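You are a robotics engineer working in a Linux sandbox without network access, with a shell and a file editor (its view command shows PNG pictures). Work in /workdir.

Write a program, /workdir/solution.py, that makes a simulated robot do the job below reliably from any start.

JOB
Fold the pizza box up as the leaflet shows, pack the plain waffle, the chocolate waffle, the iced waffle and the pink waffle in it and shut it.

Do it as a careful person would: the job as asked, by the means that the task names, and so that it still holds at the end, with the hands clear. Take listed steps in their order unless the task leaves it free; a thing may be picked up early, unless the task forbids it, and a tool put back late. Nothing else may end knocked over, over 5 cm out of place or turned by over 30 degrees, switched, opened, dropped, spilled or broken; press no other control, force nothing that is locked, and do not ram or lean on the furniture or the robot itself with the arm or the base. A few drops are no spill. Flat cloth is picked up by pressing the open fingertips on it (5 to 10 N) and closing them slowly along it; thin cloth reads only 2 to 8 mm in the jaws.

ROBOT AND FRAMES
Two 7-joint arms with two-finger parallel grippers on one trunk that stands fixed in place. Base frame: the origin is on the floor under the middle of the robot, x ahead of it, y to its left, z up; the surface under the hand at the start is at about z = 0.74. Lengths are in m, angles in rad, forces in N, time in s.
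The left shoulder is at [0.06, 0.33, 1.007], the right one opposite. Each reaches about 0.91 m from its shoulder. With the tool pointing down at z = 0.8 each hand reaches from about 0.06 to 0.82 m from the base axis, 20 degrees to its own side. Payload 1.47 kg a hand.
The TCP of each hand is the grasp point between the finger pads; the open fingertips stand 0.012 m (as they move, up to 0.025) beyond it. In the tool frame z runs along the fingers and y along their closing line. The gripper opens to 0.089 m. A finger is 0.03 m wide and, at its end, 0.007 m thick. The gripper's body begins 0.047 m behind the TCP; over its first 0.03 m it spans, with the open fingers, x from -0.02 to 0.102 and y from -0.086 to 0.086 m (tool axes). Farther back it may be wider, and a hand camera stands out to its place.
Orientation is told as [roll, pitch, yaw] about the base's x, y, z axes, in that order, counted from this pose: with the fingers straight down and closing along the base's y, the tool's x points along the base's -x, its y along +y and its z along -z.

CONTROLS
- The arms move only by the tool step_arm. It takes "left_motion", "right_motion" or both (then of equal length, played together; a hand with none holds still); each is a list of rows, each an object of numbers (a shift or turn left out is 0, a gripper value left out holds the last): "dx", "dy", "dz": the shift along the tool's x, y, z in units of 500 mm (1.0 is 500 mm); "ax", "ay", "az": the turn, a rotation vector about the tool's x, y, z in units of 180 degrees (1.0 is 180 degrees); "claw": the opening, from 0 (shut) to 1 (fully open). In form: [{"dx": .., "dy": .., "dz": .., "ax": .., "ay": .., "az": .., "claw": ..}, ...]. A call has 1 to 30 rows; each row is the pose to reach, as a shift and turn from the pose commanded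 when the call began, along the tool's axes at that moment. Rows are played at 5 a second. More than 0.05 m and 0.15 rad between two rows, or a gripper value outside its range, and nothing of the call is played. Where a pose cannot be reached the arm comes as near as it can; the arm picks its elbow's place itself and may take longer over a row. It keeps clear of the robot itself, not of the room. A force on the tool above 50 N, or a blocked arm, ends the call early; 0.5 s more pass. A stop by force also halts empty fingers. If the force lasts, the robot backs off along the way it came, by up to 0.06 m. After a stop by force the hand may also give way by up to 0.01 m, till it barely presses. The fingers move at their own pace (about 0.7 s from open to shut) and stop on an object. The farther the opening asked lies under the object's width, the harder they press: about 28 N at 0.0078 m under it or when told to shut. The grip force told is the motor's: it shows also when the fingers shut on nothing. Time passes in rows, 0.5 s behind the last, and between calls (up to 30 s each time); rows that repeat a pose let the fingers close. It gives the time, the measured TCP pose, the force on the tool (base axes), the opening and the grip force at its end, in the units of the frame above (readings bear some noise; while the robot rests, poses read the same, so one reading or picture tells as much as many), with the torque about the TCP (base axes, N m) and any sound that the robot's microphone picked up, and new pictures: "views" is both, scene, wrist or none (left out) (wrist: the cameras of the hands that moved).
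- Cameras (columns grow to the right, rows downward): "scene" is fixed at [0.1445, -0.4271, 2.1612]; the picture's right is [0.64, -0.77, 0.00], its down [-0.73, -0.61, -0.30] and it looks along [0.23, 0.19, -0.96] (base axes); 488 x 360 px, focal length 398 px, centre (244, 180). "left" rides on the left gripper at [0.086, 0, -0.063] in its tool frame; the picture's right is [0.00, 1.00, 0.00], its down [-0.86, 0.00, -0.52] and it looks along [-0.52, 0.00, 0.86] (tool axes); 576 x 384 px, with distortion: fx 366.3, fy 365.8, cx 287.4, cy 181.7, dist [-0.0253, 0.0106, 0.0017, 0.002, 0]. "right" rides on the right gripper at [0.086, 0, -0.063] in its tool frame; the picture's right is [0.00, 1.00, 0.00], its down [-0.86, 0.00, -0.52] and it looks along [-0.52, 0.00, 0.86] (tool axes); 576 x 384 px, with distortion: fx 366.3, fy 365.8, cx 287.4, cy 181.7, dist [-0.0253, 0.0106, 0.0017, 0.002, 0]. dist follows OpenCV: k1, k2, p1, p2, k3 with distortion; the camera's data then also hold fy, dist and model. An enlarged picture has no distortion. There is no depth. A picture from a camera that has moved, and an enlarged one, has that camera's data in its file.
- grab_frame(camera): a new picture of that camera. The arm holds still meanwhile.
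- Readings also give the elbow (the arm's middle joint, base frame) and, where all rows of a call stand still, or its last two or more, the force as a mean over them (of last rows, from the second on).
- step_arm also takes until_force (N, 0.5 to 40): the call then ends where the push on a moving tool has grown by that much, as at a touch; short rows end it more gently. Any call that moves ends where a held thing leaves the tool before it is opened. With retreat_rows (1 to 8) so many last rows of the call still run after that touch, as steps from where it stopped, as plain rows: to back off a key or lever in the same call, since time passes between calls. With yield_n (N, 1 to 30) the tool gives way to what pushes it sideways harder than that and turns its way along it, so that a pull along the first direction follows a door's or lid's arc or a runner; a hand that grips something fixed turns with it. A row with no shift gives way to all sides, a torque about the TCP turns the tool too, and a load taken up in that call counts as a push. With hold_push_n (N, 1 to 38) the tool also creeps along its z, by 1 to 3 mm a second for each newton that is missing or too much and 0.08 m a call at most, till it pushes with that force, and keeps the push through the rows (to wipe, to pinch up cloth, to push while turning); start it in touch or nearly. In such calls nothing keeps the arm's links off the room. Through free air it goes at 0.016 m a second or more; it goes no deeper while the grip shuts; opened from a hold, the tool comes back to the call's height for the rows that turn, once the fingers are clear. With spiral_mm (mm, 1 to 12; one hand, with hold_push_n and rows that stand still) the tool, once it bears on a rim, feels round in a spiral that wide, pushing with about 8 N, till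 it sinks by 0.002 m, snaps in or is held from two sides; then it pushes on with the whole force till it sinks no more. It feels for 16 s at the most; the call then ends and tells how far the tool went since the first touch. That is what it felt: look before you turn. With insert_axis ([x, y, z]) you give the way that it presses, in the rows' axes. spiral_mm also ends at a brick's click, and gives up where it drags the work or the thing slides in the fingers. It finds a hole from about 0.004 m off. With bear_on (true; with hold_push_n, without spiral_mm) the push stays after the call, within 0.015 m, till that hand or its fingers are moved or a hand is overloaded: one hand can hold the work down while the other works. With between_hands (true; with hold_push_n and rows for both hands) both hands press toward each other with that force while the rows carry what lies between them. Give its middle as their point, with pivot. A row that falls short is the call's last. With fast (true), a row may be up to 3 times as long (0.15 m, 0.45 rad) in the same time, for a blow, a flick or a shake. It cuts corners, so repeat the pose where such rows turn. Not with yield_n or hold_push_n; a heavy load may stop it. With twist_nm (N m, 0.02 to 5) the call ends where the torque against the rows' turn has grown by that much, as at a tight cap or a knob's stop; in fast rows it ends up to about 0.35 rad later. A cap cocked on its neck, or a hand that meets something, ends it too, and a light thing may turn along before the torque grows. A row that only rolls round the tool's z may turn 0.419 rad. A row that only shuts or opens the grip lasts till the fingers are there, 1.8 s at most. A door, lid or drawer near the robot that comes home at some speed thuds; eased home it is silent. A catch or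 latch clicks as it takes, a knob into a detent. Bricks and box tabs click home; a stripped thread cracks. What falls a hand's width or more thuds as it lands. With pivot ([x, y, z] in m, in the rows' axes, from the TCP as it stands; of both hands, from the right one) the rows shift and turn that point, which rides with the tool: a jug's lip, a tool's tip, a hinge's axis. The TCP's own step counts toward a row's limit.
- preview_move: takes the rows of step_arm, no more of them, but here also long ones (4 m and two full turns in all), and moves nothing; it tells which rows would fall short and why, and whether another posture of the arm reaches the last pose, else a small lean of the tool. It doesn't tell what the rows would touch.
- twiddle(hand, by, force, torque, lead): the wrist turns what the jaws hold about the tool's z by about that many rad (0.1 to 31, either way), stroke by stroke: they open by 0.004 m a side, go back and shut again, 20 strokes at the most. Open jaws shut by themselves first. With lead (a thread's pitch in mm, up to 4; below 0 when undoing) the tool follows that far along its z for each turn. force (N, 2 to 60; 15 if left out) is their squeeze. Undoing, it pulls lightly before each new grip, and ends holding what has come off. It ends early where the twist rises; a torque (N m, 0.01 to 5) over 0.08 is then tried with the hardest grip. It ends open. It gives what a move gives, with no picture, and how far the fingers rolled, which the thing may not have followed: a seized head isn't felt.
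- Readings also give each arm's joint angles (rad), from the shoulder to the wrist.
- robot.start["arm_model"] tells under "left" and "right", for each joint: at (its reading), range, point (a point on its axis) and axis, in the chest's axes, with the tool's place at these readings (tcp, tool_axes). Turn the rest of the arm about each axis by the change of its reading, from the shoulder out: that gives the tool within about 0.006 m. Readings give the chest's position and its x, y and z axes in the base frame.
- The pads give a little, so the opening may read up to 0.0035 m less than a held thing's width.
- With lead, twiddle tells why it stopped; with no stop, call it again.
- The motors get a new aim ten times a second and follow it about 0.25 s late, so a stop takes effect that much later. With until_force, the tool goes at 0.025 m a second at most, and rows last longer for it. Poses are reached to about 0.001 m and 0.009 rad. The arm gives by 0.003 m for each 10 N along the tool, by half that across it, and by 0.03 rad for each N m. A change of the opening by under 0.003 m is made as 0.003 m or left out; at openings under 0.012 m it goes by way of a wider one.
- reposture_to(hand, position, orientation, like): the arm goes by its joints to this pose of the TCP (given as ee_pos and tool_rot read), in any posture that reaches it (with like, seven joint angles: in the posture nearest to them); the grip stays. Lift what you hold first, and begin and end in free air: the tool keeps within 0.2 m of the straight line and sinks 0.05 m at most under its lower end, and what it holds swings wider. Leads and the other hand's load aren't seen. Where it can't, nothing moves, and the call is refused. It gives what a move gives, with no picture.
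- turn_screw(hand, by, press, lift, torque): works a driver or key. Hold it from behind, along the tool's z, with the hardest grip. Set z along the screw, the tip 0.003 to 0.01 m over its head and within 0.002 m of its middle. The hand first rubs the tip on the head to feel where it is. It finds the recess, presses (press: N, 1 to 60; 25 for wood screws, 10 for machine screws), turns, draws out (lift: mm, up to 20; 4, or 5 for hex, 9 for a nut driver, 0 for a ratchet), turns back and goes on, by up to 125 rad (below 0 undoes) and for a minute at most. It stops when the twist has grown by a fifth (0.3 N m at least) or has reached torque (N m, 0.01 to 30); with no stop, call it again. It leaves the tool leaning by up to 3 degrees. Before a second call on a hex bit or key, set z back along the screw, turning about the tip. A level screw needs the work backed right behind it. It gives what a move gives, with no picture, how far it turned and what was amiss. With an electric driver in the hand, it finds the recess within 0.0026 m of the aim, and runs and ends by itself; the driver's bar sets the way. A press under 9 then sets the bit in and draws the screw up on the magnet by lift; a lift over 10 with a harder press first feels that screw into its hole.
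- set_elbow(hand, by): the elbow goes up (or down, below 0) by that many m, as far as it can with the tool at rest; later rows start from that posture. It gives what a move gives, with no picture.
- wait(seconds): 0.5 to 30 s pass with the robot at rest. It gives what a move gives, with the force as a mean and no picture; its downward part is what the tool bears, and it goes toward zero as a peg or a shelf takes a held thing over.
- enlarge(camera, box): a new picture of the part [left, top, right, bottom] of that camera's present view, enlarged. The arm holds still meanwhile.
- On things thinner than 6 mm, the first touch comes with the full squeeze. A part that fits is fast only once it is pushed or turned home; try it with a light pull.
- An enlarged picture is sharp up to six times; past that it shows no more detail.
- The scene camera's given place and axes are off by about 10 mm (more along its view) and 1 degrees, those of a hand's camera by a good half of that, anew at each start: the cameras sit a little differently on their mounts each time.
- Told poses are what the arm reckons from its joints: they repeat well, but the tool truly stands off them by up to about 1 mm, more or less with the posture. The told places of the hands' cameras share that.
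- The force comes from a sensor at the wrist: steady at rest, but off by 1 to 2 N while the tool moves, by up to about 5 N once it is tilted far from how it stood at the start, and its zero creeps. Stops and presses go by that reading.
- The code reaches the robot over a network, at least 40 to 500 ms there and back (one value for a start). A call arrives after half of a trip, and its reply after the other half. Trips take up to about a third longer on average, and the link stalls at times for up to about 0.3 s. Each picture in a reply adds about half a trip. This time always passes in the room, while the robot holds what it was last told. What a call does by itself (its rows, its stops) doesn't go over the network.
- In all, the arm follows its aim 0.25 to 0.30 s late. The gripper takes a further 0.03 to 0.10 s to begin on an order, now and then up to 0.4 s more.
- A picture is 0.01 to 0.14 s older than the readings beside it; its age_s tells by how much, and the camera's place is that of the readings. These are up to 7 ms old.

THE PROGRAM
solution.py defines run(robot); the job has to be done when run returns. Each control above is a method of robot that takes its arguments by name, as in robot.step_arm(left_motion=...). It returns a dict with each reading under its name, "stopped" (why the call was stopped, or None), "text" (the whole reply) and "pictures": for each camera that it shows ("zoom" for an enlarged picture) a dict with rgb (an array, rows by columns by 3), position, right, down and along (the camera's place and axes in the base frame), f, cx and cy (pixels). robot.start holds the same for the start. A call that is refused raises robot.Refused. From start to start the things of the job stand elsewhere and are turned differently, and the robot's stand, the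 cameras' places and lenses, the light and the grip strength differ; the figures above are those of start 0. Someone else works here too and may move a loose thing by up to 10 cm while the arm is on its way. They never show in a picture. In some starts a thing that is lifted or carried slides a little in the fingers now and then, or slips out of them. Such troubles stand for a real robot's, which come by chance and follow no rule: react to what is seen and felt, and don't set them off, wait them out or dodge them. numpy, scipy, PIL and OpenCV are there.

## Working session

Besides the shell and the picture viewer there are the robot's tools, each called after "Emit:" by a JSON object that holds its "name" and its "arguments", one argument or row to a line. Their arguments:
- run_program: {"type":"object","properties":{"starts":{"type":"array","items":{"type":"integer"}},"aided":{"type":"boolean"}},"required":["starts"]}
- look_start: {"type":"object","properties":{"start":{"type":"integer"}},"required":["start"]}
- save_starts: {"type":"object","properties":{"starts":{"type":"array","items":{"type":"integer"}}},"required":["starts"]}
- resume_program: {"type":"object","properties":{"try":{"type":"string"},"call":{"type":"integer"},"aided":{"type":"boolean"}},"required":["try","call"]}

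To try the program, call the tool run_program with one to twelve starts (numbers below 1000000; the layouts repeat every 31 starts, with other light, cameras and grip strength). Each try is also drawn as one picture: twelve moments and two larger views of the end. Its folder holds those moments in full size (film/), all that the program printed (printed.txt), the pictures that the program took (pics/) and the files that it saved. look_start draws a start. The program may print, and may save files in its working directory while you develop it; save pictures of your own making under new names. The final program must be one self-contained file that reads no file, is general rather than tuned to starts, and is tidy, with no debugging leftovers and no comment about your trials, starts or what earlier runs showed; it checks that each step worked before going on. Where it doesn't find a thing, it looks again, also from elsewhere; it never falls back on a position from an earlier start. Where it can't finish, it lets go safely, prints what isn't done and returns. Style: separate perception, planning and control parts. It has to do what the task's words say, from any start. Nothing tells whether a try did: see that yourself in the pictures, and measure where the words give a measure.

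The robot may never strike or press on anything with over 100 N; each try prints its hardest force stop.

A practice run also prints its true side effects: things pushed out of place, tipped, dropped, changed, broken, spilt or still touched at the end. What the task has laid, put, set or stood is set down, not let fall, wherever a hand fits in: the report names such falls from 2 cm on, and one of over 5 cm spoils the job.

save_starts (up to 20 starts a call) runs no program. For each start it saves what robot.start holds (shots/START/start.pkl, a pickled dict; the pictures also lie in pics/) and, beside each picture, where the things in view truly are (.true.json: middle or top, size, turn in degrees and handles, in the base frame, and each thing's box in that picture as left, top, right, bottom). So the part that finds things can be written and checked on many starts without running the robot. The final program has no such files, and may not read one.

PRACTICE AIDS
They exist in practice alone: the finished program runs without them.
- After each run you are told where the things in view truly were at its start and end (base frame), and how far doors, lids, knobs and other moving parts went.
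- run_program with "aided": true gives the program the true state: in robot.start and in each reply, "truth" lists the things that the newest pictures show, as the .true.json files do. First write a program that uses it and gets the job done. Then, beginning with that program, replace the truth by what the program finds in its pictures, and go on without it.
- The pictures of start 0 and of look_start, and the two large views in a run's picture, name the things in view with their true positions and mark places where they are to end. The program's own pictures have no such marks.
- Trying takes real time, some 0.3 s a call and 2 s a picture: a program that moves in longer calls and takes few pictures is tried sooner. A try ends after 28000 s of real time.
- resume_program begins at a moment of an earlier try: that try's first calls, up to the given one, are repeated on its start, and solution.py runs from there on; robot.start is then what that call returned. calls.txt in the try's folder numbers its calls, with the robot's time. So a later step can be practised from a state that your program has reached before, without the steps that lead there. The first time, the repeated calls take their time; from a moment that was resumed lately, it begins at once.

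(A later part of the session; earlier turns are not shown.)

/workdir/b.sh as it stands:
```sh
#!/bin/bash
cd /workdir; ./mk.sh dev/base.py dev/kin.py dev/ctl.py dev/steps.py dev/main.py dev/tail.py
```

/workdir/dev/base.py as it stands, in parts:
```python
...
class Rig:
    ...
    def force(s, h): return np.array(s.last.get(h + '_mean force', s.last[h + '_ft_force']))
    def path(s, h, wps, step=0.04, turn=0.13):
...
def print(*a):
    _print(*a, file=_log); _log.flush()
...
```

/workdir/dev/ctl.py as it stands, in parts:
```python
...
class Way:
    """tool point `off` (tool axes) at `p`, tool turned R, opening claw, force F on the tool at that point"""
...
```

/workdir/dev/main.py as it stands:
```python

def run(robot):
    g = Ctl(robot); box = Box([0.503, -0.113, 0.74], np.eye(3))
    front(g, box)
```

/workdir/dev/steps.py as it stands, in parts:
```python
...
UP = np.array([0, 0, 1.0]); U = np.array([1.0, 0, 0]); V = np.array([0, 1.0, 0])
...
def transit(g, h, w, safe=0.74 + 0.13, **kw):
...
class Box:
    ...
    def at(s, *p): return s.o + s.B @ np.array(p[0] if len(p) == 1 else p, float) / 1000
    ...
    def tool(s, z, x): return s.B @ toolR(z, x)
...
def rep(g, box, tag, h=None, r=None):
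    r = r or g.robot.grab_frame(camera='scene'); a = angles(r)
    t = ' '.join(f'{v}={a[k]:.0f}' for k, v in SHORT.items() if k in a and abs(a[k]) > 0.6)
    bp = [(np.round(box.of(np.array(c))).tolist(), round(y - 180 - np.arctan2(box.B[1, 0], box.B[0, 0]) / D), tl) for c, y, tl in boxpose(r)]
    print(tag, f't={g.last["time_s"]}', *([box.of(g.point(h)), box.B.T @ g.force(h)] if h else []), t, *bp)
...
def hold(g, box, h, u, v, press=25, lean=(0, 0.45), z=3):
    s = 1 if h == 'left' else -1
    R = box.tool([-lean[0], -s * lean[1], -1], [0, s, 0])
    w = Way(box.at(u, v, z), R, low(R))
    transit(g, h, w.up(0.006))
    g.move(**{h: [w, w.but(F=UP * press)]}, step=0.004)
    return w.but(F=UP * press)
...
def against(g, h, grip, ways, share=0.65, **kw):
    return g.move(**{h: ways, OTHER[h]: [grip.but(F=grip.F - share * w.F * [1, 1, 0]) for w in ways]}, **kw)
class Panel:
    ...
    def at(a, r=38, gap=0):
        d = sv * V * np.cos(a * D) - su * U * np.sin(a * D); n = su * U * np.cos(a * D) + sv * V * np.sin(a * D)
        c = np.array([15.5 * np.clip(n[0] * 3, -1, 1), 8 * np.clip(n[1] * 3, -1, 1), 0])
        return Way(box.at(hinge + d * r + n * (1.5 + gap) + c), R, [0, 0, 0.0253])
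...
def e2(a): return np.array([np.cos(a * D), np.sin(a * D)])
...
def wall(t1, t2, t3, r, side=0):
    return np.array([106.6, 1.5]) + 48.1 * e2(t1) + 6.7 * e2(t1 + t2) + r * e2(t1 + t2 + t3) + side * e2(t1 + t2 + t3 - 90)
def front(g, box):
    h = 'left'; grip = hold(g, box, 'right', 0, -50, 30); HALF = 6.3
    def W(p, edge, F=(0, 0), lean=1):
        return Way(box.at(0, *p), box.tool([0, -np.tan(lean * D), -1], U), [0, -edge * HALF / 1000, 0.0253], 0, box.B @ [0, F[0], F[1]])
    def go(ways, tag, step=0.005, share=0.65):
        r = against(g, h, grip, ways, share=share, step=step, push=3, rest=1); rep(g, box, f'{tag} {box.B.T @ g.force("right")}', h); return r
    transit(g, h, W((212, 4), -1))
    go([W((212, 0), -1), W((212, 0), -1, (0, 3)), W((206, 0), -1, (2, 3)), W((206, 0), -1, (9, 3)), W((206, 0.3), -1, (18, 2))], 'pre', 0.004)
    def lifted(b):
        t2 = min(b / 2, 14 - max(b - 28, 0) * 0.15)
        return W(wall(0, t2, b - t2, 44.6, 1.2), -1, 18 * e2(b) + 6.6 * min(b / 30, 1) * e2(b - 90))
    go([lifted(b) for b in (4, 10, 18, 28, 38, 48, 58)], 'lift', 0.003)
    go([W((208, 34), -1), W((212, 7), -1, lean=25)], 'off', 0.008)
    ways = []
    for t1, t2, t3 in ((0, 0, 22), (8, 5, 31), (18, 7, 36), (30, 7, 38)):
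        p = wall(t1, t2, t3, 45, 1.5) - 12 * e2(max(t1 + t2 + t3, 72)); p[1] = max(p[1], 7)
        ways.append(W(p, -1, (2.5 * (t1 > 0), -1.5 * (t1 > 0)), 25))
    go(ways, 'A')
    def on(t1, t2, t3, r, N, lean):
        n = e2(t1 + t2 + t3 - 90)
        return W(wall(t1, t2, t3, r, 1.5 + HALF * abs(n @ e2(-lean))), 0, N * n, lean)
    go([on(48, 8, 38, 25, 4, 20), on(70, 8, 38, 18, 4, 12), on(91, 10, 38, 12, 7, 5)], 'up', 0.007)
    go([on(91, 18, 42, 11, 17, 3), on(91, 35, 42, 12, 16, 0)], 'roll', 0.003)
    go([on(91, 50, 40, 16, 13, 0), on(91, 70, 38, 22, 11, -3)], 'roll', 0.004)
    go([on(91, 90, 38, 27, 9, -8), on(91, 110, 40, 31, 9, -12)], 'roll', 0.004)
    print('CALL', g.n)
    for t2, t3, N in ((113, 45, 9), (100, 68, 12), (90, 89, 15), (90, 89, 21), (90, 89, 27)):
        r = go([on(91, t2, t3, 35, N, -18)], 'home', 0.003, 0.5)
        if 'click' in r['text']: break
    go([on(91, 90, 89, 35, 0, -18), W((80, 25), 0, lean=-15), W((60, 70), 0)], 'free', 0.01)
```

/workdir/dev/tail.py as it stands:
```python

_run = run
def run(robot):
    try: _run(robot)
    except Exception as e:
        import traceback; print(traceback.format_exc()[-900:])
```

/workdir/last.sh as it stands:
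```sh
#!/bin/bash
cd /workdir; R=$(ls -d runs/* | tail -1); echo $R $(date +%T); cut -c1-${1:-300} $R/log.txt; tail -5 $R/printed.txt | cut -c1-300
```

```bash
cd /workdir && python - <<'E'
s=open('dev/steps.py').read()
i=s.index("def front(g, box):")
s=s[:i]+'''def front(g, box):
    h = 'left'; grip = hold(g, box, 'right', 0, -60, 30); HALF = 6.3
    def W(p, edge, F=(0, 0), lean=1):
        return Way(box.at(0, *p), box.tool([0, -np.tan(lean * D), -1], U), [0, edge * HALF / 1000, 0.0253], 0, box.B @ [0, F[0], F[1]])
    def go(ways, tag, step=0.005, share=0.65):
        r = against(g, h, grip, ways, share=share, step=step, push=3, rest=1); rep(g, box, f'{tag} {box.B.T @ g.force("right")}', h); return r
    print(box.tool(-UP, U))
    transit(g, h, W((212, 4), 1))
    go([W((212, 0), 1), W((212, 0), 1, (0, 3)), W((206, 0), 1, (2, 3)), W((206, 0), 1, (9, 3)), W((206, 0.3), 1, (18, 2))], 'pre', 0.004)
    def lifted(b):
        t2 = min(b / 2, 14 - max(b - 28, 0) * 0.15)
        return W(wall(0, t2, b - t2, 44.6, 1.2), 1, 18 * e2(b) + 6.6 * min(b / 30, 1) * e2(b - 90))
    go([lifted(b) for b in (4, 10, 18, 28, 38, 48, 58)], 'lift', 0.003)
    go([W((208, 34), 1), W((212, 7), 1, lean=25)], 'off', 0.008)
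    ways = []
    for t1, t2, t3 in ((0, 0, 22), (8, 5, 31), (18, 7, 36), (30, 7, 38)):
        p = wall(t1, t2, t3, 45, 1.5) - 12 * e2(max(t1 + t2 + t3, 72)); p[1] = max(p[1], 7)
        ways.append(W(p, 1, (2.5 * (t1 > 0), -1.5 * (t1 > 0)), 25))
    go(ways, 'A')
    def on(t1, t2, t3, r, N, lean, edge=1, most=None, gap=0):
        a = t1 + t2 + t3 - 90
        return W(wall(t1, t2, t3, r, 1.5 + gap), edge, N * e2(a if most is None else most), lean)
    go([on(48, 8, 38, 33, 2.5, 25, most=10), on(70, 8, 38, 33, 2.5, 25, most=20), on(88, 8, 38, 33, 2.5, 25, most=30)], 'up', 0.007)
    go([on(65, 4, 30, 34, 0, 25), on(42, 2, 24, 34, 0, 25, gap=4), on(42, 2, 24, 18, 0, 25, gap=4)], 'back', 0.012)
    print('CALL', g.n)
    go([on(48, 3, 26, 18, 1, 25), on(62, 5, 30, 18, 2, 25), on(77, 7, 33, 18, 3, 25), on(91, 9, 36, 18, 5, 25)], 'again', 0.006)
    go([on(91, 14, 49, 5.5, 18, 25, -1), on(91, 20, 44, 5.5, 26, 25, -1)], 'break', 0.003)
    go([on(91, 35, 36, 5.5, 25, 25, -1), on(91, 50, 34, 5.5, 21, 22, -1)], 'roll', 0.002)
    go([on(91, 70, 33, 6, 19, 18, -1, 90), on(91, 88, 33, 7, 17, 14, -1, 90)], 'roll', 0.002)
    print('CALL', g.n)
    go([on(91, 95, 40, 13, 13, 10, -1, 100), on(91, 98, 50, 20, 10, 5, -1, 118)], 'slide', 0.003)
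    go([on(91, 100, 62, 28, 8, 0, -1, 135), on(91, 97, 75, 35, 8, -6, -1, 160)], 'slide', 0.003)
    print('CALL', g.n)
    for N in (8, 13, 18, 23):
        r = go([on(91, 90, 89, 35, N, -8, -1)], 'home', 0.003, 0.5)
        if 'click' in r['text']: break
    go([on(91, 90, 89, 35, 0, -8, -1), W((85, 25), -1, lean=-8), W((70, 70), -1)], 'free', 0.01)
'''
open('dev/steps.py','w').write(s)
E
python - <<'E'
import sys; sys.path.insert(0,'/workdir/dev')
import numpy as np
def unit(v):
    v = np.asarray(v, float); return v / np.linalg.norm(v)
def toolR(z, x):
    z = unit(z); x = unit(np.array(x, float) - z * (np.array(x, float) @ z)); return np.column_stack([x, np.cross(z, x), z])
print(toolR([0,0,-1],[1,0,0]))
E
cd /workdir; ./b.sh
```

```text
[[ 1.  0.  0.]
 [ 0. -1.  0.]
 [ 0.  0. -1.]]
```

Emit:
{"name": "resume_program", "arguments": {
  "try": "033_start21",
  "call": 59,
  "aided": true
}}

```text
start 21: the program ran to its end; ended at 199 s after 37 calls; force stops 0; side effects: picnic is still touched; picture: runs/038_start21/film.png
truly, at the start (base frame, m): pizza box middle [0.503, -0.113, 0.741], turned 180.0 degrees; plain waffle middle [0.554, 0.261, 0.757], turned 6.0 degrees; pizza box inside top [0.503, -0.115, 0.743], turned 180.0 degrees; chocolate waffle middle [0.466, 0.256, 0.757], turned 1.0 degrees; iced waffle middle [0.547, 0.386, 0.757], turned -1.0 degrees; pink waffle middle [0.459, 0.381, 0.757], turned 5.0 degrees; pizza box right front ear middle [0.378, 0.02, 0.741], turned to -0.0 degrees (shut 90.0, open 0.0); waffle board middle [0.506, 0.321, 0.744], turned 3.0 degrees; pizza box right side middle [0.378, -0.113, 0.741], turned to 0.0 degrees (shut 90.0, open 0.0); pizza box front wall middle [0.503, 0.018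, 0.741], turned to -0.0 degrees (shut 90.0, open 0.0); pizza box wall top middle [0.503, 0.045, 0.741], turned to 0.0 degrees (shut 90.0, open 0.0); pizza box inner wall middle [0.503, 0.072, 0.741], turned to 0.0 degrees (shut 90.0, open 0.0); pizza box right back ear middle [0.378, -0.243, 0.741], turned to 0.0 degrees (shut 90.0, open 0.0); pizza box back wall middle [0.503, -0.244, 0.741], turned to -0.0 degrees (shut 90.0, open 0.0); pizza box left front ear middle [0.629, 0.02, 0.741], turned to -0.0 degrees (shut 90.0, open 0.0); pizza box left side middle [0.629, -0.113, 0.741], turned to 0.0 degrees (shut 90.0, open 0.0)
truly, at the end (base frame, m): pizza box middle [0.503, -0.111, 0.741], turned 180.0 degrees; plain waffle middle [0.554, 0.261, 0.757], turned 6.0 degrees; pizza box inside top [0.503, -0.113, 0.743], turned 180.0 degrees; chocolate waffle middle [0.466, 0.256, 0.757], turned 1.0 degrees; iced waffle middle [0.547, 0.386, 0.757], turned -1.0 degrees; pink waffle middle [0.459, 0.381, 0.757], turned 5.0 degrees; pizza box inner wall middle [0.503, 0.004, 0.8], turned to 35.3 degrees (shut 90.0, open 0.0); pizza box back wall middle [0.503, -0.242, 0.742], turned to 0.2 degrees (shut 90.0, open 0.0); pizza box wall top middle [0.503, 0.024, 0.783], turned to 56.5 degrees (shut 90.0, open 0.0); pizza box front wall middle [0.503, 0.01, 0.761], turned to 52.0 degrees (shut 90.0, open 0.0); pizza box right front ear middle [0.431, -0.007, 0.766], turned to 88.8 degrees (shut 90.0, open 0.0); pizza box left front ear middle [0.576, -0.007, 0.766], turned to 88.0 degrees (shut 90.0, open 0.0); pizza box right side middle [0.402, -0.111, 0.766], turned to 89.9 degrees (shut 90.0, open 0.0); pizza box left side middle [0.605, -0.111, 0.766], turned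 to 89.7 degrees (shut 90.0, open 0.0); pizza box right back ear middle [0.384, -0.235, 0.765], turned to -41.2 degrees (shut 90.0, open 0.0); pizza box left back ear middle [0.623, -0.235, 0.765], turned to -41.1 degrees (shut 90.0, open 0.0)
truly, parts that move: pizza box right front ear turns from 90 (shut) to 0 (open) degrees: -0 at the start, -0 to 96.8 on the way, 88.8 at the end; pizza box right side turns from 90 (shut) to 0 (open) degrees: 0 at the start, 0 to 90 on the way, 89.9 at the end; pizza box front wall turns from 90 (shut) to 0 (open) degrees: -0 at the start, -0 to 90.8 on the way, 52 at the end; pizza box wall top turns from 90 (shut) to 0 (open) degrees: 0 at the start, 0 to 97.5 on the way, 56.5 at the end; pizza box inner wall turns from 90 (shut) to 0 (open) degrees: 0 at the start, 0 to 62.7 on the way, 35.3 at the end; pizza box right back ear turns from 90 (shut) to 0 (open) degrees: 0 at the start, -41.2 to 0 on the way, -41.2 at the end; pizza box back wall turns from 90 (shut) to 0 (open) degrees: -0 at the start, -0 to 0.2 on the way, 0.2 at the end; pizza box left front ear turns from 90 (shut) to 0 (open) degrees: -0 at the start, -0 to 96.8 on the way, 88 at the end
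```

```bash
cd /workdir && ./last.sh 220
```

```text
runs/038_start21 22:51:10
[[ 1.  0.  0.]
 [ 0. -1.  0.]
 [ 0.  0. -1.]]
pre [ -0.5 -11.4  28.8] t=147.9 [ -0.8 205.4  -0.1] [-1.2 18.2  0.1] LS=90 RS=90 LF=88 RF=89 LB=-41 RB=-41 ([0.0, 0.0, 1.0], -360, 0)
lift [ 1.4 -9.2 27.3] t=153.1 [ -0.6 181.3  40.7] [-0.3 10.7 10.8] LS=90 RS=90 LF=88 RF=89 LB=-41 RB=-41 WT=12 IW=49 ([0.0, 0.0, 1.0], 0, 0)
off [-0.3  0.2 29.1] t=156.9 [  0.4 211.6   7.3] [-0.5  0.3 -0.3] LS=90 RS=90 LF=88 RF=89 LB=-41 RB=-41 WT=2 IW=22 ([0.0, 0.0, 1.0], 0, 0)
A [ 0.9 -0.8 28.6] t=161.9 [ -0.1 161.4  63.2] [-1.1  2.6 -0.6] LS=90 RS=90 LF=88 RF=89 LB=-41 RB=-41 FW=33 WT=10 IW=38 ([0.0, 0.0, 1.0], 0, 0)
up [ 0.9 -0.6 28.6] t=165.9 [-0.9 83.8 81.6] [0.  1.3 1.6] LS=90 RS=90 LF=90 RF=90 LB=-41 RB=-41 FW=88 WT=9 IW=35 ([0.0, 0.0, 1.0], 0, 0)
back [ 0.   0.3 29.2] t=169.3 [ -0.  158.5  53.1] [-0.3  0.7 -0.6] LS=90 RS=90 LF=88 RF=89 LB=-41 RB=-41 FW=44 WT=3 IW=23 ([0.0, 0.0, 1.0], 0, 0)
CALL 9
again [ 0.  -2.7 29.5] t=173.8 [-1.1 92.3 68.6] [0.6 4.5 1.7] LS=90 RS=90 LF=90 RF=90 LB=-41 RB=-41 FW=91 WT=10 IW=33 ([0.0, 0.0, 1.0], 0, 0)
break [ 0.5 -6.6 29.5] t=176.8 [-1.  95.2 54.4] [ 4.9  4.6 12.7] LS=89 RS=90 LF=97 RF=97 LB=-41 RB=-41 FW=91 WT=39 IW=44 ([0.0, 0.0, 1.0], 0, 0)
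roll [ 1.  -0.7 28.4] t=179.1 [-1.3 93.9 51.2] [ 2.7 -0.8 12.7] LS=89 RS=90 LF=93 RF=93 LB=-41 RB=-41 FW=91 WT=55 IW=42 ([0.0, 0.0, 1.0], 0, 0)
roll [ 0.4  0.2 28.7] t=181.7 [-2.2 92.  44.4] [-0.1 -0.1 12. ] LS=89 RS=90 LF=90 RF=90 LB=-41 RB=-41 FW=90 WT=88 IW=34 ([0.0, 0.0, 1.0], 0, 0)
CALL 13
slide [ 0.9  3.3 27.9] t=184.5 [-0.5 85.8 35.1] [-1.6 -3.9 13.2] LS=90 RS=90 LF=90 RF=90 LB=-41 RB=-41 FW=89 WT=98 IW=41 ([0.0, 0.0, 1.0], 0, 0)
slide [ 1.8  5.5 27.3] t=187.2 [-0.2 86.5 22.7] [ -1.7 -11.1  13.2] LS=90 RS=90 LF=90 RF=90 LB=-41 RB=-41 FW=89 WT=98 IW=61 ([0.0, 0.0, 1.0], 0, 0)
CALL 15
home [ 1.3  5.4 27.8] t=189.0 [-0.2 86.8 22.5] [  0.  -16.7   9.8] LS=90 RS=90 LF=90 RF=90 LB=-41 RB=-41 FW=89 WT=97 IW=61 ([0.0, 0.0, 1.0], 0, 0)
home [ 0.7  6.7 27.9] t=190.8 [-0.3 87.1 22.5] [  0.8 -21.7   8.5] LS=90 RS=90 LF=90 RF=90 LB=-41 RB=-41 FW=89 WT=97 IW=62 ([0.0, 0.0, 1.0], 0, 0)
home [ 0.9  9.9 27.2] t=192.6 [-0.5 88.5 22.9] [  0.3 -25.   10.3] LS=90 RS=90 LF=90 RF=90 LB=-41 RB=-41 FW=89 WT=97 IW=62 ([0.0, 1.0, 1.0], 0, 0)
home [ 0.  12.6 29.3] t=194.4 [-0.1 89.4 22.8] [ -1.1 -29.8  10.9] LS=90 RS=90 LF=90 RF=90 LB=-41 RB=-41 FW=89 WT=96 IW=63 ([0.0, 2.0, 1.0], 0, 0)
free [ 1.   2.4 28.1] t=198.8 [-0.1 69.8 70.7] [ 0.3  0.5 -0.4] LS=90 RS=90 LF=88 RF=89 LB=-41 RB=-41 FW=52 WT=56 IW=35 ([0.0, 2.0, 1.0], 0, 0)
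```

```bash
cd /workdir && sed -n 60,100p runs/038_start21/calls.txt | cut -c1-150
```

```text
60 139.7 s step_arm
61 141.9 s step_arm
62 144.7 s step_arm
63 147.9 s step_arm
64 148.2 s grab_frame
65 153.1 s step_arm
66 153.4 s grab_frame
67 156.9 s step_arm
68 157.2 s grab_frame
69 161.9 s step_arm
70 162.2 s grab_frame
71 165.9 s step_arm
72 166.2 s grab_frame
73 169.3 s step_arm
74 169.6 s grab_frame
75 173.8 s step_arm
76 174.0 s grab_frame
77 176.8 s step_arm
78 177.0 s grab_frame
79 179.1 s step_arm
80 179.4 s grab_frame
81 181.7 s step_arm
82 182.0 s grab_frame
83 184.5 s step_arm
84 184.7 s grab_frame
85 187.2 s step_arm
86 187.5 s grab_frame
87 189.0 s step_arm
88 189.3 s grab_frame
89 190.8 s step_arm
90 191.1 s grab_frame
91 192.6 s step_arm
92 192.9 s grab_frame
93 194.4 s step_arm
94 194.7 s grab_frame
95 198.8 s step_arm
96 199.1 s grab_frame
```

View /workdir/runs/038_start21/film.png

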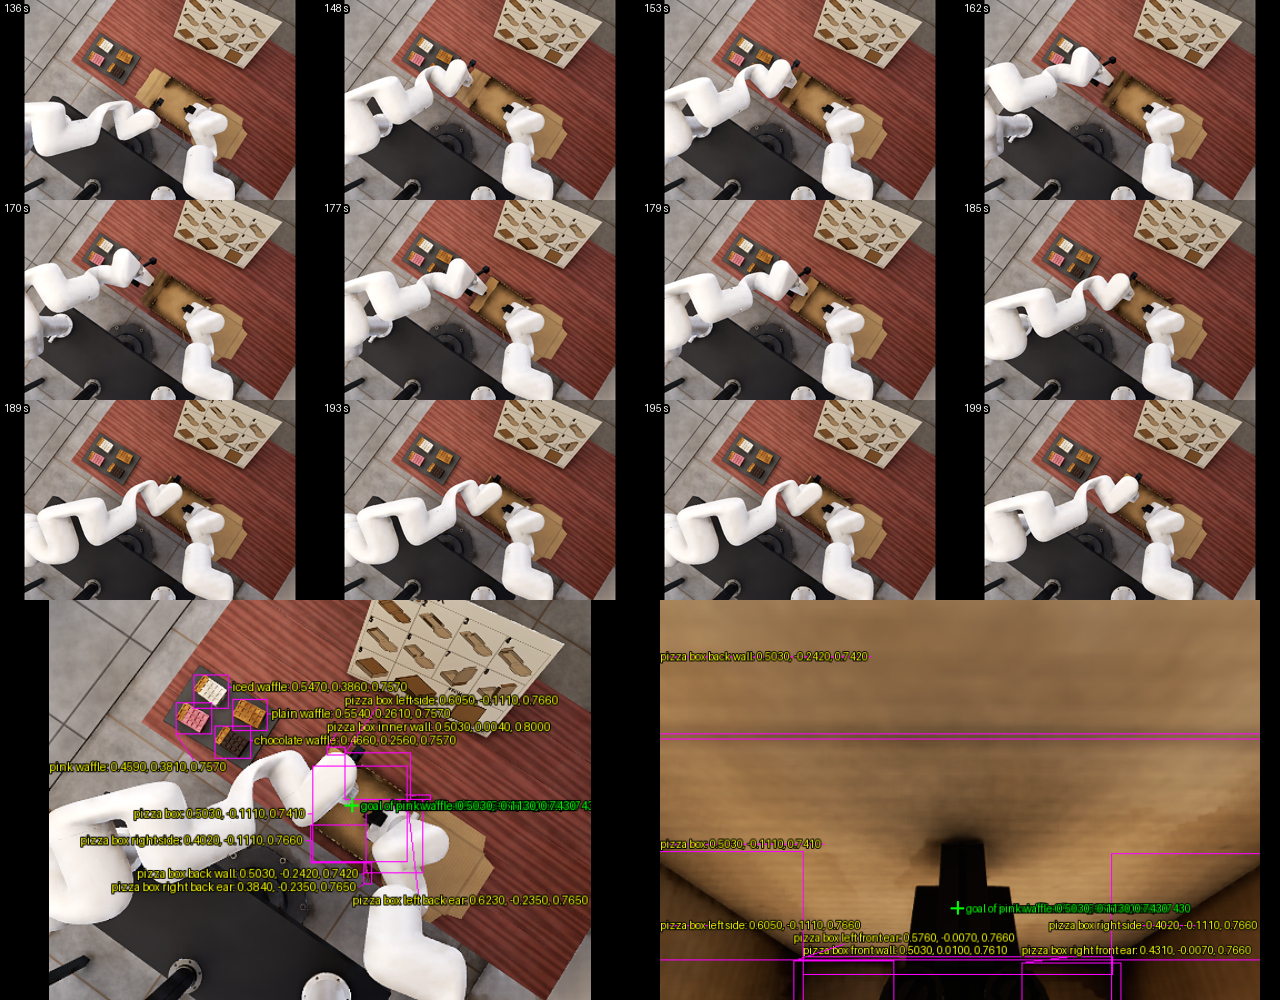

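```bash
cd /workdir && cat > tmp/line.py <<'E'
import pickle,sys,numpy as np
np.set_printoptions(precision=1,suppress=True,linewidth=200)
rec=pickle.load(open(sys.argv[1]+'/rec.pkl','rb')); h=sys.argv[2]
for i,r in enumerate(rec):
    d=r[h]; p,R=d['pose']; F=np.array(d['F']); T=np.array(d['T'])
    if np.linalg.norm(F)<5: continue
    f=R.T@F; t=R.T@T
    # tool y-z plane: t_x = y fz - z fy
    s=''
    for y in (-6.3,6.3):
        s+=f' y={y}: z-from-tip={25.3-(y*f[2]-t[0]*1000)/f[1]:.1f}'
    print(i,'F',F,'f',f,'t',t*1000,s)
E
python tmp/line.py runs/038_start21 left; for r in 034 035 036; do cut -c1-200 runs/${r}_start21/log.txt | head -14; python tmp/line.py runs/${r}_start21 left; done
```

```text
3 F [-1.2 18.2  0.1] f [ -1.2 -18.2  -0.4] t [370.   20.5   8.8]  y=-6.3: z-from-tip=5.1 y=6.3: z-from-tip=4.8
4 F [-0.3 10.7 10.8] f [ -0.4 -10.4 -11.1] t [189.8 -19.  -51.3]  y=-6.3: z-from-tip=13.8 y=6.3: z-from-tip=0.4
10 F [ 4.9  4.6 12.7] f [  4.9   1.2 -13.4] t [ 50.  157.1  18.1]  y=-6.3: z-from-tip=-3.8 y=6.3: z-from-tip=138.4
11 F [ 2.7 -0.8 12.7] f [  2.7   5.5 -11.5] t [-69.9 104.2 -44.2]  y=-6.3: z-from-tip=-0.7 y=6.3: z-from-tip=25.8
12 F [-0.1 -0.1 12. ] f [ -0.1   3.  -11.6] t [ 19.9  48.4 -29.3]  y=-6.3: z-from-tip=7.3 y=6.3: z-from-tip=56.8
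13 F [-1.6 -3.9 13.2] f [ -1.6   5.1 -12.8] t [50.  30.8 -7.1]  y=-6.3: z-from-tip=19.2 y=6.3: z-from-tip=51.1
14 F [ -1.7 -11.1  13.2] f [ -1.5   9.7 -14.3] t [ 60.1   8.5 -10.6]  y=-6.3: z-from-tip=22.2 y=6.3: z-from-tip=40.7
15 F [  0.  -16.7   9.8] f [  0.2  15.3 -11.8] t [-139.6   50.6   -7.1]  y=-6.3: z-from-tip=11.3 y=6.3: z-from-tip=21.1
16 F [  0.8 -21.7   8.5] f [  1.1  20.4 -11.2] t [-229.7   20.8  -13.9]  y=-6.3: z-from-tip=10.6 y=6.3: z-from-tip=17.5
17 F [  0.3 -25.   10.3] f [  0.6  23.5 -13.4] t [-260.5  -68.7   -2.5]  y=-6.3: z-from-tip=10.6 y=6.3: z-from-tip=17.8
18 F [ -1.1 -29.8  10.9] f [ -0.6  28.1 -14.8] t [-250.3  -39.4  -16.6]  y=-6.3: z-from-tip=13.1 y=6.3: z-from-tip=19.7
N 18 t=206.7 [ 0.8 85.9 23.5] [ -1.7 -23.   12.9] LS=90 RS=90 LF=90 RF=90 LB=-41 RB=-41 FW=91 WT=30 IW=133 ([0.0, 0.0, 1.0], 0, 0)
N 24 t=209.0 [ 0.7 87.7 21.7] [ -1.1 -27.3  10.9] LS=91 RS=91 LF=90 RF=90 LB=-41 RB=-41 FW=91 WT=44 IW=128 ([0.0, 0.0, 1.0], 0, 0)
N 30 t=211.4 [ 0.8 89.9 19.8] [ -0.7 -31.5   7.9] LS=91 RS=91 LF=90 RF=90 LB=-41 RB=-41 FW=91 WT=57 IW=122 ([0.0, 0.0, 1.0], 0, 0)
  note: ['stopped in row 5 (right hand): the force on the tool passed its limit at 50 N (the readings are from after the stop); the commanded pose is now the measured one']
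Traceback (most recent call last):
  File "solution.py", line 384, in run
    try: _run(robot)
         ~~~~^^^^^^^
  File "solution.py", line 378, in run
    r = against(g, 'left', grip, [roller(box, 90, 180, 36, -18, N)], share=0.5, step=0.004, push=3, rest=4); rep(g, box, f'N {N}', 'left')
  File "solution.py", line 267, in against
    return g.move(**{h: ways, OTHER[h]: [grip.but(F=grip.F - share * w.F * [1, 1, 0]) for w in ways]}, **kw)
           ~~~~~~^^^^^^^^^^^^^^^^^^^^^^^^^^^^^^^^^^^^^^^^^^^^^^^^^^^^^^^^^^^^^^^^^^^^^^^^^^^^^^^^^^^^^^^^^^^
  File "solution.py", line 211, in move
0 F [ -1.7 -23.   12.9] f [ -1.5  17.9 -19.4] t [-139.2   67.1  -54.8]  y=-6.3: z-from-tip=10.7 y=6.3: z-from-tip=24.3
1 F [ -1.1 -27.3  10.9] f [ -1.   22.6 -18.8] t [-159.8   35.2  -23.1]  y=-6.3: z-from-tip=13.0 y=6.3: z-from-tip=23.5
2 F [ -0.7 -31.5   7.9] f [ -0.5  27.4 -17.4] t [-249.9  -15.5  -17.8]  y=-6.3: z-from-tip=12.2 y=6.3: z-from-tip=20.2
3 F [ -0.5 -35.6   8.3] f [ -0.3  31.2 -19.1] t [ 19.9 -31.7   0.1]  y=-6.3: z-from-tip=22.1 y=6.3: z-from-tip=29.8
pre [ 0.5 -7.  29.7] t=148.9 [ -0.7 206.8  -0.5] [-0.7 15.3  1.7] LS=90 RS=90 LF=88 RF=89 LB=-41 RB=-41 ([0.0, 0.0, 1.0], -360, 0)
lift [-0.3 -6.1 30.1] t=152.3 [ -0.4 195.5  39.9] [-0.6 10.9  2.7] LS=90 RS=90 LF=88 RF=89 LB=-41 RB=-41 FW=10 WT=14 IW=14 ([0.0, 0.0, 1.0], -360, 0)
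lift [-0.3 -2.6 29.8] t=155.9 [ -0.6 160.7  69. ] [-0.2  0.1 -0.3] LS=90 RS=90 LF=88 RF=89 LB=-41 RB=-41 WT=3 IW=-2 ([0.0, 0.0, 1.0], -360, 0)
up [-0.4 -2.9 29.9] t=159.4 [-1.8 92.1 86.6] [0.  0.6 0. ] LS=90 RS=90 LF=88 RF=89 LB=-41 RB=-41 WT=3 IW=-2 ([0.0, 0.0, 1.0], -360, 0)
roll [-0.4 -2.7 29.7] t=162.2 [-2.4 69.  71.1] [-0.1  0.3 -0.2] LS=90 RS=90 LF=88 RF=89 LB=-41 RB=-41 WT=3 IW=-2 ([0.0, 0.0, 1.0], -360, 0)
roll [-0.2  0.3 29.4] t=165.4 [-1.4 77.9 48.2] [0.2 0.4 0.2] LS=90 RS=90 LF=88 RF=89 LB=-41 RB=-41 WT=3 IW=-2 ([0.0, 0.0, 1.0], -360, 0)
roll [-0.8  4.2 29.3] t=167.8 [-0.8 85.4 25.2] [-0.1  0.  -0.4] LS=90 RS=90 LF=88 RF=89 LB=-41 RB=-41 WT=3 IW=-2 ([0.0, 0.0, 1.0], -360, 0)
roll [ 1.3  5.4 27.9] t=170.0 [ 0.4 94.2 14.4] [-0.3  0.6 -0.2] LS=90 RS=90 LF=88 RF=89 LB=-41 RB=-41 WT=3 IW=-2 ([0.0, 0.0, 1.0], -360, 0)
CALL 11
home [ 0.5  6.  28.4] t=171.7 [  1.3 101.9  11.5] [-0.1  0.2 -0.1] LS=90 RS=90 LF=88 RF=89 LB=-41 RB=-41 WT=3 IW=-2 ([0.0, 0.0, 1.0], -360, 0)
home [-1.5  6.8 31. ] t=173.7 [  2.3 110.3  13.1] [0.5 0.  0.1] LS=90 RS=90 LF=88 RF=89 LB=-41 RB=-41 WT=3 IW=-2 ([0.0, 0.0, 1.0], -360, 0)
home [-0.8  9.8 30.5] t=175.5 [  3.2 116.   11.2] [ 0.  -0.2  0. ] LS=90 RS=90 LF=88 RF=89 LB=-41 RB=-41 WT=3 IW=-2 ([0.0, -1.0, 1.0], -360, 0)
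home [ 0.1 11.8 29.6] t=177.3 [  4.  121.6  11.2] [ 0.4  0.2 -0.6] LS=90 RS=90 LF=88 RF=89 LB=-41 RB=-41 WT=3 IW=-2 ([0.0, -1.0, 1.0], -360, 0)
free [-0.6 -1.6 29.6] t=182.3 [-0.6 59.9 70.9] [ 0.  -0.3 -0.4] LS=90 RS=90 LF=88 RF=89 LB=-41 RB=-41 WT=3 IW=-1 ([0.0, -1.0, 1.0], -360, 0)
3 F [-0.7 15.3  1.7] f [15.3 -0.6 -1.9] t [ 19.  240.1  10.3]  y=-6.3: z-from-tip=13.9 y=6.3: z-from-tip=-24.2
4 F [-0.6 10.9  2.7] f [10.9 -0.6 -2.9] t [  9.9 180.1   9.1]  y=-6.3: z-from-tip=39.4 y=6.3: z-from-tip=-22.1
pre [ 0.4 -7.1 29.3] t=148.9 [ -1.2 206.8  -0.4] [-2.  14.7  2. ] LS=90 RS=90 LF=88 RF=89 LB=-41 RB=-41 ([0.0, 0.0, 1.0], -360, 0)
lift [-0.5 -6.5 29.9] t=151.5 [ -0.3 203.1  18.2] [-1.9 13.3  1.4] LS=90 RS=90 LF=88 RF=89 LB=-41 RB=-41 FW=4 WT=7 IW=7 ([1.0, -1.0, 1.0], 0, 0)
lift [ -0.7 -10.5  30.3] t=153.7 [  4.  194.8  21.2] [-1.9 25.9  7.8] LS=90 RS=90 LF=88 RF=89 LB=-41 RB=-41 WT=12 IW=13 ([2.0, -7.0, 1.0], -1, 0)
lift [ -0.9 -11.2  30.6] t=156.3 [  0.9 150.3  51.4] [0.3 3.2 2. ] LS=90 RS=90 LF=88 RF=89 LB=-41 RB=-41 WT=10 IW=75 ([2.0, -10.0, 1.0], -1, 0)
up [ -0.6 -10.4  30.4] t=160.2 [-1.3 92.7 87. ] [-0.1  0.1 -0.5] LS=90 RS=90 LF=88 RF=89 LB=-41 RB=-41 FW=1 IW=38 ([2.0, -9.0, 1.0], -1, 0)
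roll [-0.3 -9.4 30.2] t=162.9 [-2.8 68.6 70.7] [-0.6  0.3 -0.3] LS=90 RS=90 LF=88 RF=89 LB=-41 RB=-41 FW=1 IW=38 ([2.0, -9.0, 1.0], -1, 0)
roll [ 1.  -7.1 29.3] t=166.1 [-1.7 78.2 48. ] [-0.4  0.2  0.1] LS=90 RS=90 LF=88 RF=89 LB=-41 RB=-41 FW=1 IW=38 ([2.0, -9.0, 1.0], -1, 0)
roll [ 0.  -2.3 29. ] t=168.5 [-0.9 84.9 25.2] [0.1 0.  0. ] LS=90 RS=90 LF=88 RF=89 LB=-41 RB=-41 FW=1 IW=38 ([2.0, -9.0, 1.0], -1, 0)
roll [ 0.  -2.4 29.2] t=170.7 [ 0.5 94.2 13.8] [-0.1 -0.1 -0.3] LS=90 RS=90 LF=88 RF=89 LB=-41 RB=-41 FW=1 IW=38 ([2.0, -9.0, 1.0], -1, 0)
CALL 12
home [ 0.9 -0.3 28.5] t=172.5 [  1.7 102.4  11.5] [-0.4  0.1  0.1] LS=90 RS=90 LF=88 RF=89 LB=-41 RB=-41 FW=1 IW=38 ([2.0, -9.0, 1.0], -1, 0)
home [ 0.3  0.7 28.6] t=174.5 [  2.6 111.2  13.1] [-0.1  0.1 -0.5] LS=90 RS=90 LF=88 RF=89 LB=-41 RB=-41 FW=1 IW=38 ([2.0, -9.0, 1.0], -1, 0)
home [-0.8  3.3 31. ] t=176.3 [  3.8 115.8  11.5] [ 0.  -0.3  0. ] LS=90 RS=90 LF=88 RF=89 LB=-41 RB=-41 FW=1 IW=38 ([2.0, -9.0, 1.0], -1, 0)
home [-0.8  6.1 30.6] t=178.0 [  4.2 121.5  10.5] [-0.3  0.1 -0.4] LS=90 RS=90 LF=88 RF=89 LB=-41 RB=-41 FW=1 IW=38 ([2.0, -9.0, 1.0], -1, 0)
3 F [-2.  14.7  2. ] f [14.7 -2.  -2.2] t [  0.7 240.1   8.3]  y=-6.3: z-from-tip=31.8 y=6.3: z-from-tip=18.1
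4 F [-1.9 13.3  1.4] f [11.1 -1.9 -7.4] t [-66.6  19.9  23.7]  y=-6.3: z-from-tip=85.3 y=6.3: z-from-tip=35.8
5 F [-1.9 25.9  7.8] f [ 18.7  -1.4 -19.6] t [-44.4 148.9  48.6]  y=-6.3: z-from-tip=142.4 y=6.3: z-from-tip=-29.7
```

```bash
cd /workdir && python - <<'E'
s=open('dev/steps.py').read()
i=s.index("def front(g, box):")
s=s[:i]+'''def front(g, box):
    h = 'left'; grip = hold(g, box, 'right', 0, -60, 36); HALF = 15.5
    def W(p, edge, F=(0, 0), lean=1):
        return Way(box.at(0, *p), box.tool([0, -np.tan(lean * D), -1], -V), [edge * HALF / 1000, 0, 0.0253], 0, box.B @ [0, F[0], F[1]])
    def go(ways, tag, step=0.005, share=0.65):
        r = against(g, h, grip, ways, share=share, step=step, push=3, rest=1); rep(g, box, f'{tag} {box.B.T @ g.force("right")}', h); return r
    transit(g, h, W((212, 4), 1))
    go([W((212, 0), 1), W((212, 0), 1, (0, 3)), W((206, 0), 1, (2, 3)), W((206, 0), 1, (9, 3)), W((206, 0.3), 1, (18, 2))], 'pre', 0.004)
    def lifted(b):
        t2 = min(b / 2, 14 - max(b - 28, 0) * 0.15)
        return W(wall(0, t2, b - t2, 44.6, 1.2), 1, 18 * e2(b) + 6.6 * min(b / 30, 1) * e2(b - 90))
    go([lifted(b) for b in (4, 10, 18, 28, 38, 48, 58)], 'lift', 0.003)
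    go([W((208, 34), 1), W((212, 20), 1, lean=20), W((212, 14), 1, lean=20)], 'off', 0.008)
    ways = []
    for t1, t2, t3 in ((0, 0, 22), (8, 5, 31), (18, 7, 36), (30, 7, 38)):
        p = wall(t1, t2, t3, 45, 1.5) - 10 * e2(max(t1 + t2 + t3, 72)); p[1] = max(p[1], 14)
        ways.append(W(p, 1, (2.5 * (t1 > 0), -1.5 * (t1 > 0)), 20))
    go(ways, 'A')
    def on(t1, t2, t3, r, N, lean, edge=1, most=None, gap=0):
        a = t1 + t2 + t3 - 90
        return W(wall(t1, t2, t3, r, 1.5 + gap), edge, N * e2(a if most is None else most), lean)
    go([on(48, 8, 38, 36, 2.5, 25, most=10), on(70, 8, 38, 36, 2.5, 25, most=20), on(91, 9, 38, 36, 3.5, 25, most=30)], 'up', 0.007)
    go([on(91, 14, 49, 5.5, 14, 25, -1), on(91, 20, 44, 5.5, 22, 25, -1)], 'break', 0.003)
    go([on(91, 35, 36, 5.5, 20, 25, -1), on(91, 50, 34, 5.5, 16, 22, -1)], 'roll', 0.002)
    go([on(91, 70, 33, 6, 14, 18, -1, 90), on(91, 88, 33, 7, 13, 14, -1, 90)], 'roll', 0.002)
    print('CALL', g.n)
    go([on(91, 95, 40, 13, 11, 8, -1, 100), on(91, 98, 50, 22, 9, 2, -1, 118)], 'slide', 0.003)
    go([on(91, 98, 58, 32, 6, -3, -1, 135), W((80, 5), -1, (-6, 1), -5)], 'slide', 0.003)
    print('CALL', g.n)
    for v, N in ((82, 12), (84, 17), (88, 21), (93, 23), (97, 23), (98.5, 25)):
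        r = go([W((v, 5.5), -1, (-N, -0.25 * N), -5)], 'home', 0.002, 0.6)
        if 'click' in r['text']: break
    go([W((98.5, 5.5), -1, lean=-5), W((85, 15), -1, lean=-5), W((70, 70), -1)], 'free', 0.01)
'''
open('dev/steps.py','w').write(s)
E
./b.sh
```

```text
(no output)
```

Emit:
{"name": "resume_program", "arguments": {
  "try": "033_start21",
  "call": 59,
  "aided": true
}}

```text
start 21: the program ran to its end; ended at 199 s after 36 calls; force stops 0; side effects: picnic is still touched; picture: runs/039_start21/film.png
truly, at the start (base frame, m): pizza box middle [0.503, -0.113, 0.741], turned 180.0 degrees; plain waffle middle [0.554, 0.261, 0.757], turned 6.0 degrees; pizza box inside top [0.503, -0.115, 0.743], turned 180.0 degrees; chocolate waffle middle [0.466, 0.256, 0.757], turned 1.0 degrees; iced waffle middle [0.547, 0.386, 0.757], turned -1.0 degrees; pink waffle middle [0.459, 0.381, 0.757], turned 5.0 degrees; pizza box right front ear middle [0.378, 0.02, 0.741], turned to -0.0 degrees (shut 90.0, open 0.0); waffle board middle [0.506, 0.321, 0.744], turned 3.0 degrees; pizza box right side middle [0.378, -0.113, 0.741], turned to 0.0 degrees (shut 90.0, open 0.0); pizza box front wall middle [0.503, 0.018, 0.741], turned to -0.0 degrees (shut 90.0, open 0.0); pizza box wall top middle [0.503, 0.045, 0.741], turned to 0.0 degrees (shut 90.0, open 0.0); pizza box inner wall middle [0.503, 0.072, 0.741], turned to 0.0 degrees (shut 90.0, open 0.0); pizza box right back ear middle [0.378, -0.243, 0.741], turned to 0.0 degrees (shut 90.0, open 0.0); pizza box back wall middle [0.503, -0.244, 0.741], turned to -0.0 degrees (shut 90.0, open 0.0); pizza box left front ear middle [0.629, 0.02, 0.741], turned to -0.0 degrees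 (shut 90.0, open 0.0); pizza box left side middle [0.629, -0.113, 0.741], turned to 0.0 degrees (shut 90.0, open 0.0)
truly, at the end (base frame, m): pizza box middle [0.502, -0.11, 0.741], turned -180.0 degrees; plain waffle middle [0.554, 0.261, 0.757], turned 6.0 degrees; chocolate waffle middle [0.466, 0.256, 0.757], turned 1.0 degrees; iced waffle middle [0.547, 0.386, 0.757], turned -1.0 degrees; pink waffle middle [0.459, 0.381, 0.757], turned 5.0 degrees; pizza box wall top middle [0.502, -0.007, 0.79], turned to 77.2 degrees (shut 90.0, open 0.0); pizza box inner wall middle [0.502, -0.011, 0.767], turned to 101.8 degrees (shut 90.0, open 0.0); pizza box front wall middle [0.502, -0.004, 0.766], turned to 89.6 degrees (shut 90.0, open 0.0); pizza box back wall middle [0.502, -0.241, 0.742], turned to 0.0 degrees (shut 90.0, open 0.0); pizza box right front ear middle [0.43, -0.007, 0.766], turned to 89.6 degrees (shut 90.0, open 0.0); pizza box left front ear middle [0.574, -0.007, 0.766], turned to 89.6 degrees (shut 90.0, open 0.0); pizza box left side middle [0.604, -0.11, 0.766], turned to 89.9 degrees (shut 90.0, open 0.0); pizza box right side middle [0.401, -0.111, 0.766], turned to 89.9 degrees (shut 90.0, open 0.0); pizza box left back ear middle [0.622, -0.234, 0.765], turned to -41.1 degrees (shut 90.0, open 0.0); pizza box right back ear middle [0.383, -0.234, 0.765], turned to -41.2 degrees (shut 90.0, open 0.0); pizza box lid middle [0.503, -0.367, 0.742], turned to -0.0 degrees (shut 90.0, open 0.0)
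truly, parts that move: pizza box right front ear turns from 90 (shut) to 0 (open) degrees: -0 at the start, -0 to 96.2 on the way, 89.6 at the end; pizza box right side turns from 90 (shut) to 0 (open) degrees: 0 at the start, 0 to 90 on the way, 89.9 at the end; pizza box front wall turns from 90 (shut) to 0 (open) degrees: -0 at the start, -0.1 to 90.8 on the way, 89.6 at the end; pizza box wall top turns from 90 (shut) to 0 (open) degrees: 0 at the start, 0 to 96.6 on the way, 77.2 at the end; pizza box inner wall turns from 90 (shut) to 0 (open) degrees: 0 at the start, 0 to 108.2 on the way, 101.8 at the end; pizza box right back ear turns from 90 (shut) to 0 (open) degrees: 0 at the start, -41.2 to 0 on the way, -41.2 at the end; pizza box back wall turns from 90 (shut) to 0 (open) degrees: -0 at the start, -0 to 0.1 on the way, 0 at the end; pizza box left front ear turns from 90 (shut) to 0 (open) degrees: -0 at the start, -0 to 96.1 on the way, 89.6 at the end
```

```bash
cd /workdir && ./last.sh 220; python tmp/line.py $(ls -d runs/* | tail -1) left | cut -c1-80
```

```text
runs/039_start21 22:56:41
pre [  0.6 -11.5  34.9] t=149.9 [ -1.4 206.7  -0.5] [-0.7 20.6  1.3] LS=90 RS=90 LF=88 RF=89 LB=-41 RB=-41 ([0.0, 0.0, 1.0], -360, 0)
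lift [  0.  -10.4  35. ] t=155.1 [ -1.5 181.4  42. ] [-1.9 11.5 14.1] LS=90 RS=90 LF=88 RF=89 LB=-41 RB=-41 WT=8 IW=56 ([0.0, 0.0, 1.0], 0, 0)
off [ 0.   0.3 36.3] t=158.7 [ -0.9 211.6  14.2] [0.2 0.3 0.1] LS=90 RS=90 LF=88 RF=89 LB=-41 RB=-41 IW=26 ([0.0, 0.0, 1.0], 0, 0)
A [-0.8 -1.5 36.7] t=163.6 [ -0.  161.7  64.9] [-1.9  2.4 -0.2] LS=90 RS=90 LF=88 RF=89 LB=-41 RB=-41 FW=26 WT=9 IW=45 ([0.0, 0.0, 1.0], 0, 0)
up [-0.8 -1.5 36.8] t=167.8 [-1.4 76.4 81.9] [0.6 1.1 1.4] LS=90 RS=90 LF=90 RF=90 LB=-41 RB=-41 FW=88 WT=9 IW=45 ([0.0, 0.0, 1.0], 0, 0)
break [ 0.9 -5.7 34.1] t=170.6 [-2.7 96.2 57.4] [ 0.6  4.9 16.3] LS=89 RS=90 LF=96 RF=96 LB=-41 RB=-41 FW=91 WT=24 IW=52 ([0.0, 0.0, 1.0], 0, 0)
roll [-0.2 -1.5 35.7] t=173.1 [-2.9 94.1 54.2] [-1.3 -0.4 15. ] LS=89 RS=90 LF=95 RF=95 LB=-41 RB=-41 FW=91 WT=41 IW=52 ([0.0, 0.0, 1.0], 0, 0)
roll [ 0.4  0.5 35.4] t=175.8 [-2.5 92.5 42.9] [ 0.7 -1.3  8.3] LS=90 RS=90 LF=89 RF=89 LB=-41 RB=-41 FW=86 WT=85 IW=46 ([0.0, 0.0, 1.0], 0, 0)
CALL 11
slide [-1.2  2.6 36.3] t=178.9 [-2.4 87.8 27.5] [-0.3 -2.9  4.5] LS=90 RS=90 LF=90 RF=90 LB=-41 RB=-41 FW=88 WT=96 IW=55 ([0.0, 0.0, 1.0], 0, 0)
slide [ 0.4  3.4 35.6] t=182.5 [-0.6 82.5  4.8] [-0.4 -3.5  2.3] LS=90 RS=90 LF=90 RF=90 LB=-41 RB=-41 FW=89 WT=97 IW=62 ([0.0, 0.0, 1.0], 0, 0)
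CALL 13
home [-0.3  7.6 35.5] t=184.5 [-0.7 83.1  4.9] [  0.7 -11.4  -3.1] LS=90 RS=90 LF=90 RF=90 LB=-41 RB=-41 FW=89 WT=96 IW=63 ([0.0, 0.0, 1.0], 0, 0)
home [-0.1 10.7 34.8] t=186.3 [-0.5 86.1  5.2] [  0.  -14.   -2.8] LS=90 RS=90 LF=90 RF=90 LB=-41 RB=-41 FW=89 WT=87 IW=76 ([0.0, 0.0, 1.0], 0, 0)
home [ 0.1 13.5 34.5] t=188.1 [-0.6 92.3  5.9] [ -1.7 -15.7  -1. ] LS=90 RS=90 LF=90 RF=90 LB=-41 RB=-41 FW=89 WT=74 IW=97 ([0.0, 0.0, 1.0], 0, 0)
home [ 0.4 13.7 34.3] t=190.1 [  0.1 100.4   5.9] [ -2.2 -13.9  -1.4] LS=90 RS=90 LF=90 RF=90 LB=-41 RB=-41 FW=90 WT=72 IW=108 ([1.0, 0.0, 1.0], 0, 0)
home [ 0.3 13.8 34.7] t=191.8 [  0.1 100.6   5.9] [  1.3 -20.   -4.2] LS=90 RS=90 LF=90 RF=90 LB=-41 RB=-41 FW=90 WT=73 IW=107 ([1.0, 0.0, 1.0], 0, 0)
home [ 1.2 15.4 34. ] t=193.4 [  0.  100.5   5.8] [  1.2 -23.3  -4.9] LS=90 RS=90 LF=90 RF=90 LB=-41 RB=-41 FW=90 WT=73 IW=107 ([1.0, 1.0, 1.0], 0, 0)
  note: ['stopped in row 18 (left hand): the arm was blocked (hand on the other arm); the commanded pose is now the measured one']

    ~~~~~^^^^^^^^
  File "solution.py", line 405, in front
    go([W((98.5, 5.5), -1, lean=-5), W((85, 15), -1, lean=-5), W((70, 70), -1)], 'free', 0.01)
    ~~^^^^^^^^^^^^^^^^^^^^^^^^^^^^^^^^^^^^^^^^^^^^^^^^^^^^^^^^^^^^^^^^^^^^^^^^^^^^^^^^^^^^^^^^
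  File "solution.py", line 378, in go
    r = against(g, h, grip, ways, share=share, step=step, push=3, rest=1); rep(g, box, f'{tag} {box.B.T @ g.force("right")}', h); return r
  File "solution.py", line 267, in against
    return g.move(**{h: ways, OTHER[h]: [grip.but(F=grip.F - share * w.F * [1, 1, 0]) for w in ways]}, **kw)
           ~~~~~~^^^^^^^^^^^^^^^^^^^^^^^^^^^^^^^^^^^^^^^^^^^^^^^^^^^^^^^^^^^^^^^^^^^^^^^^^^^^^^^^^^^^^^^^^^^
  File "solution.py", line 211, in move
    if (r['stopped'] and not kw) or 'out of reach' in r['text']: raise Stop()
                                                                 ^^^^^^^^^^^^
<run_path>.Stop

3 F [-0.7 20.6  1.3] f [-20.6   0.7  -1.6] t [ -79.8 -339.9  -13.5]  y=-6.3: z-f
4 F [-1.9 11.5 14.1] f [-11.1   2.  -14.4] t [-60.3 -39.6  -1.6]  y=-6.3: z-from
8 F [ 0.6  4.9 16.3] f [  2.5  -0.6 -16.8] t [ 124.5 -110.6   -7.7]  y=-6.3: z-f
9 F [-1.3 -0.4 15. ] f [  6.    1.4 -13.8] t [  3.6 -59.9  -9.8]  y=-6.3: z-from
10 F [ 0.7 -1.3  8.3] f [ 3.3 -0.7 -7.7] t [ 26.7 -10.1  16.9]  y=-6.3: z-from-t
11 F [-0.3 -2.9  4.5] f [ 3.1  0.3 -4.4] t [10.4 40.  -9.4]  y=-6.3: z-from-tip=
13 F [  0.7 -11.4  -3.1] f [11.6 -0.7  2.1] t [ 89.4 339.9 -16.3]  y=-6.3: z-fro
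14 F [  0.  -14.   -2.8] f [14.2  0.   1.5] t [ 10.8 400.    9.1]  y=-6.3: z-fro
15 F [ -1.7 -15.7  -1. ] f [15.7  1.7 -0.6] t [ 26.  410.1 -32.3]  y=-6.3: z-fro
16 F [ -2.2 -13.9  -1.4] f [14.   2.3 -0. ] t [-45.2 319.9 -35.2]  y=-6.3: z-fro
17 F [  1.3 -20.   -4.2] f [20.3 -1.3  2.3] t [ -7.2 490.1  19.8]  y=-6.3: z-fro
18 F [  1.2 -23.3  -4.9] f [23.6 -1.3  2.8] t [ 54.7 599.9  24. ]  y=-6.3: z-fro
```

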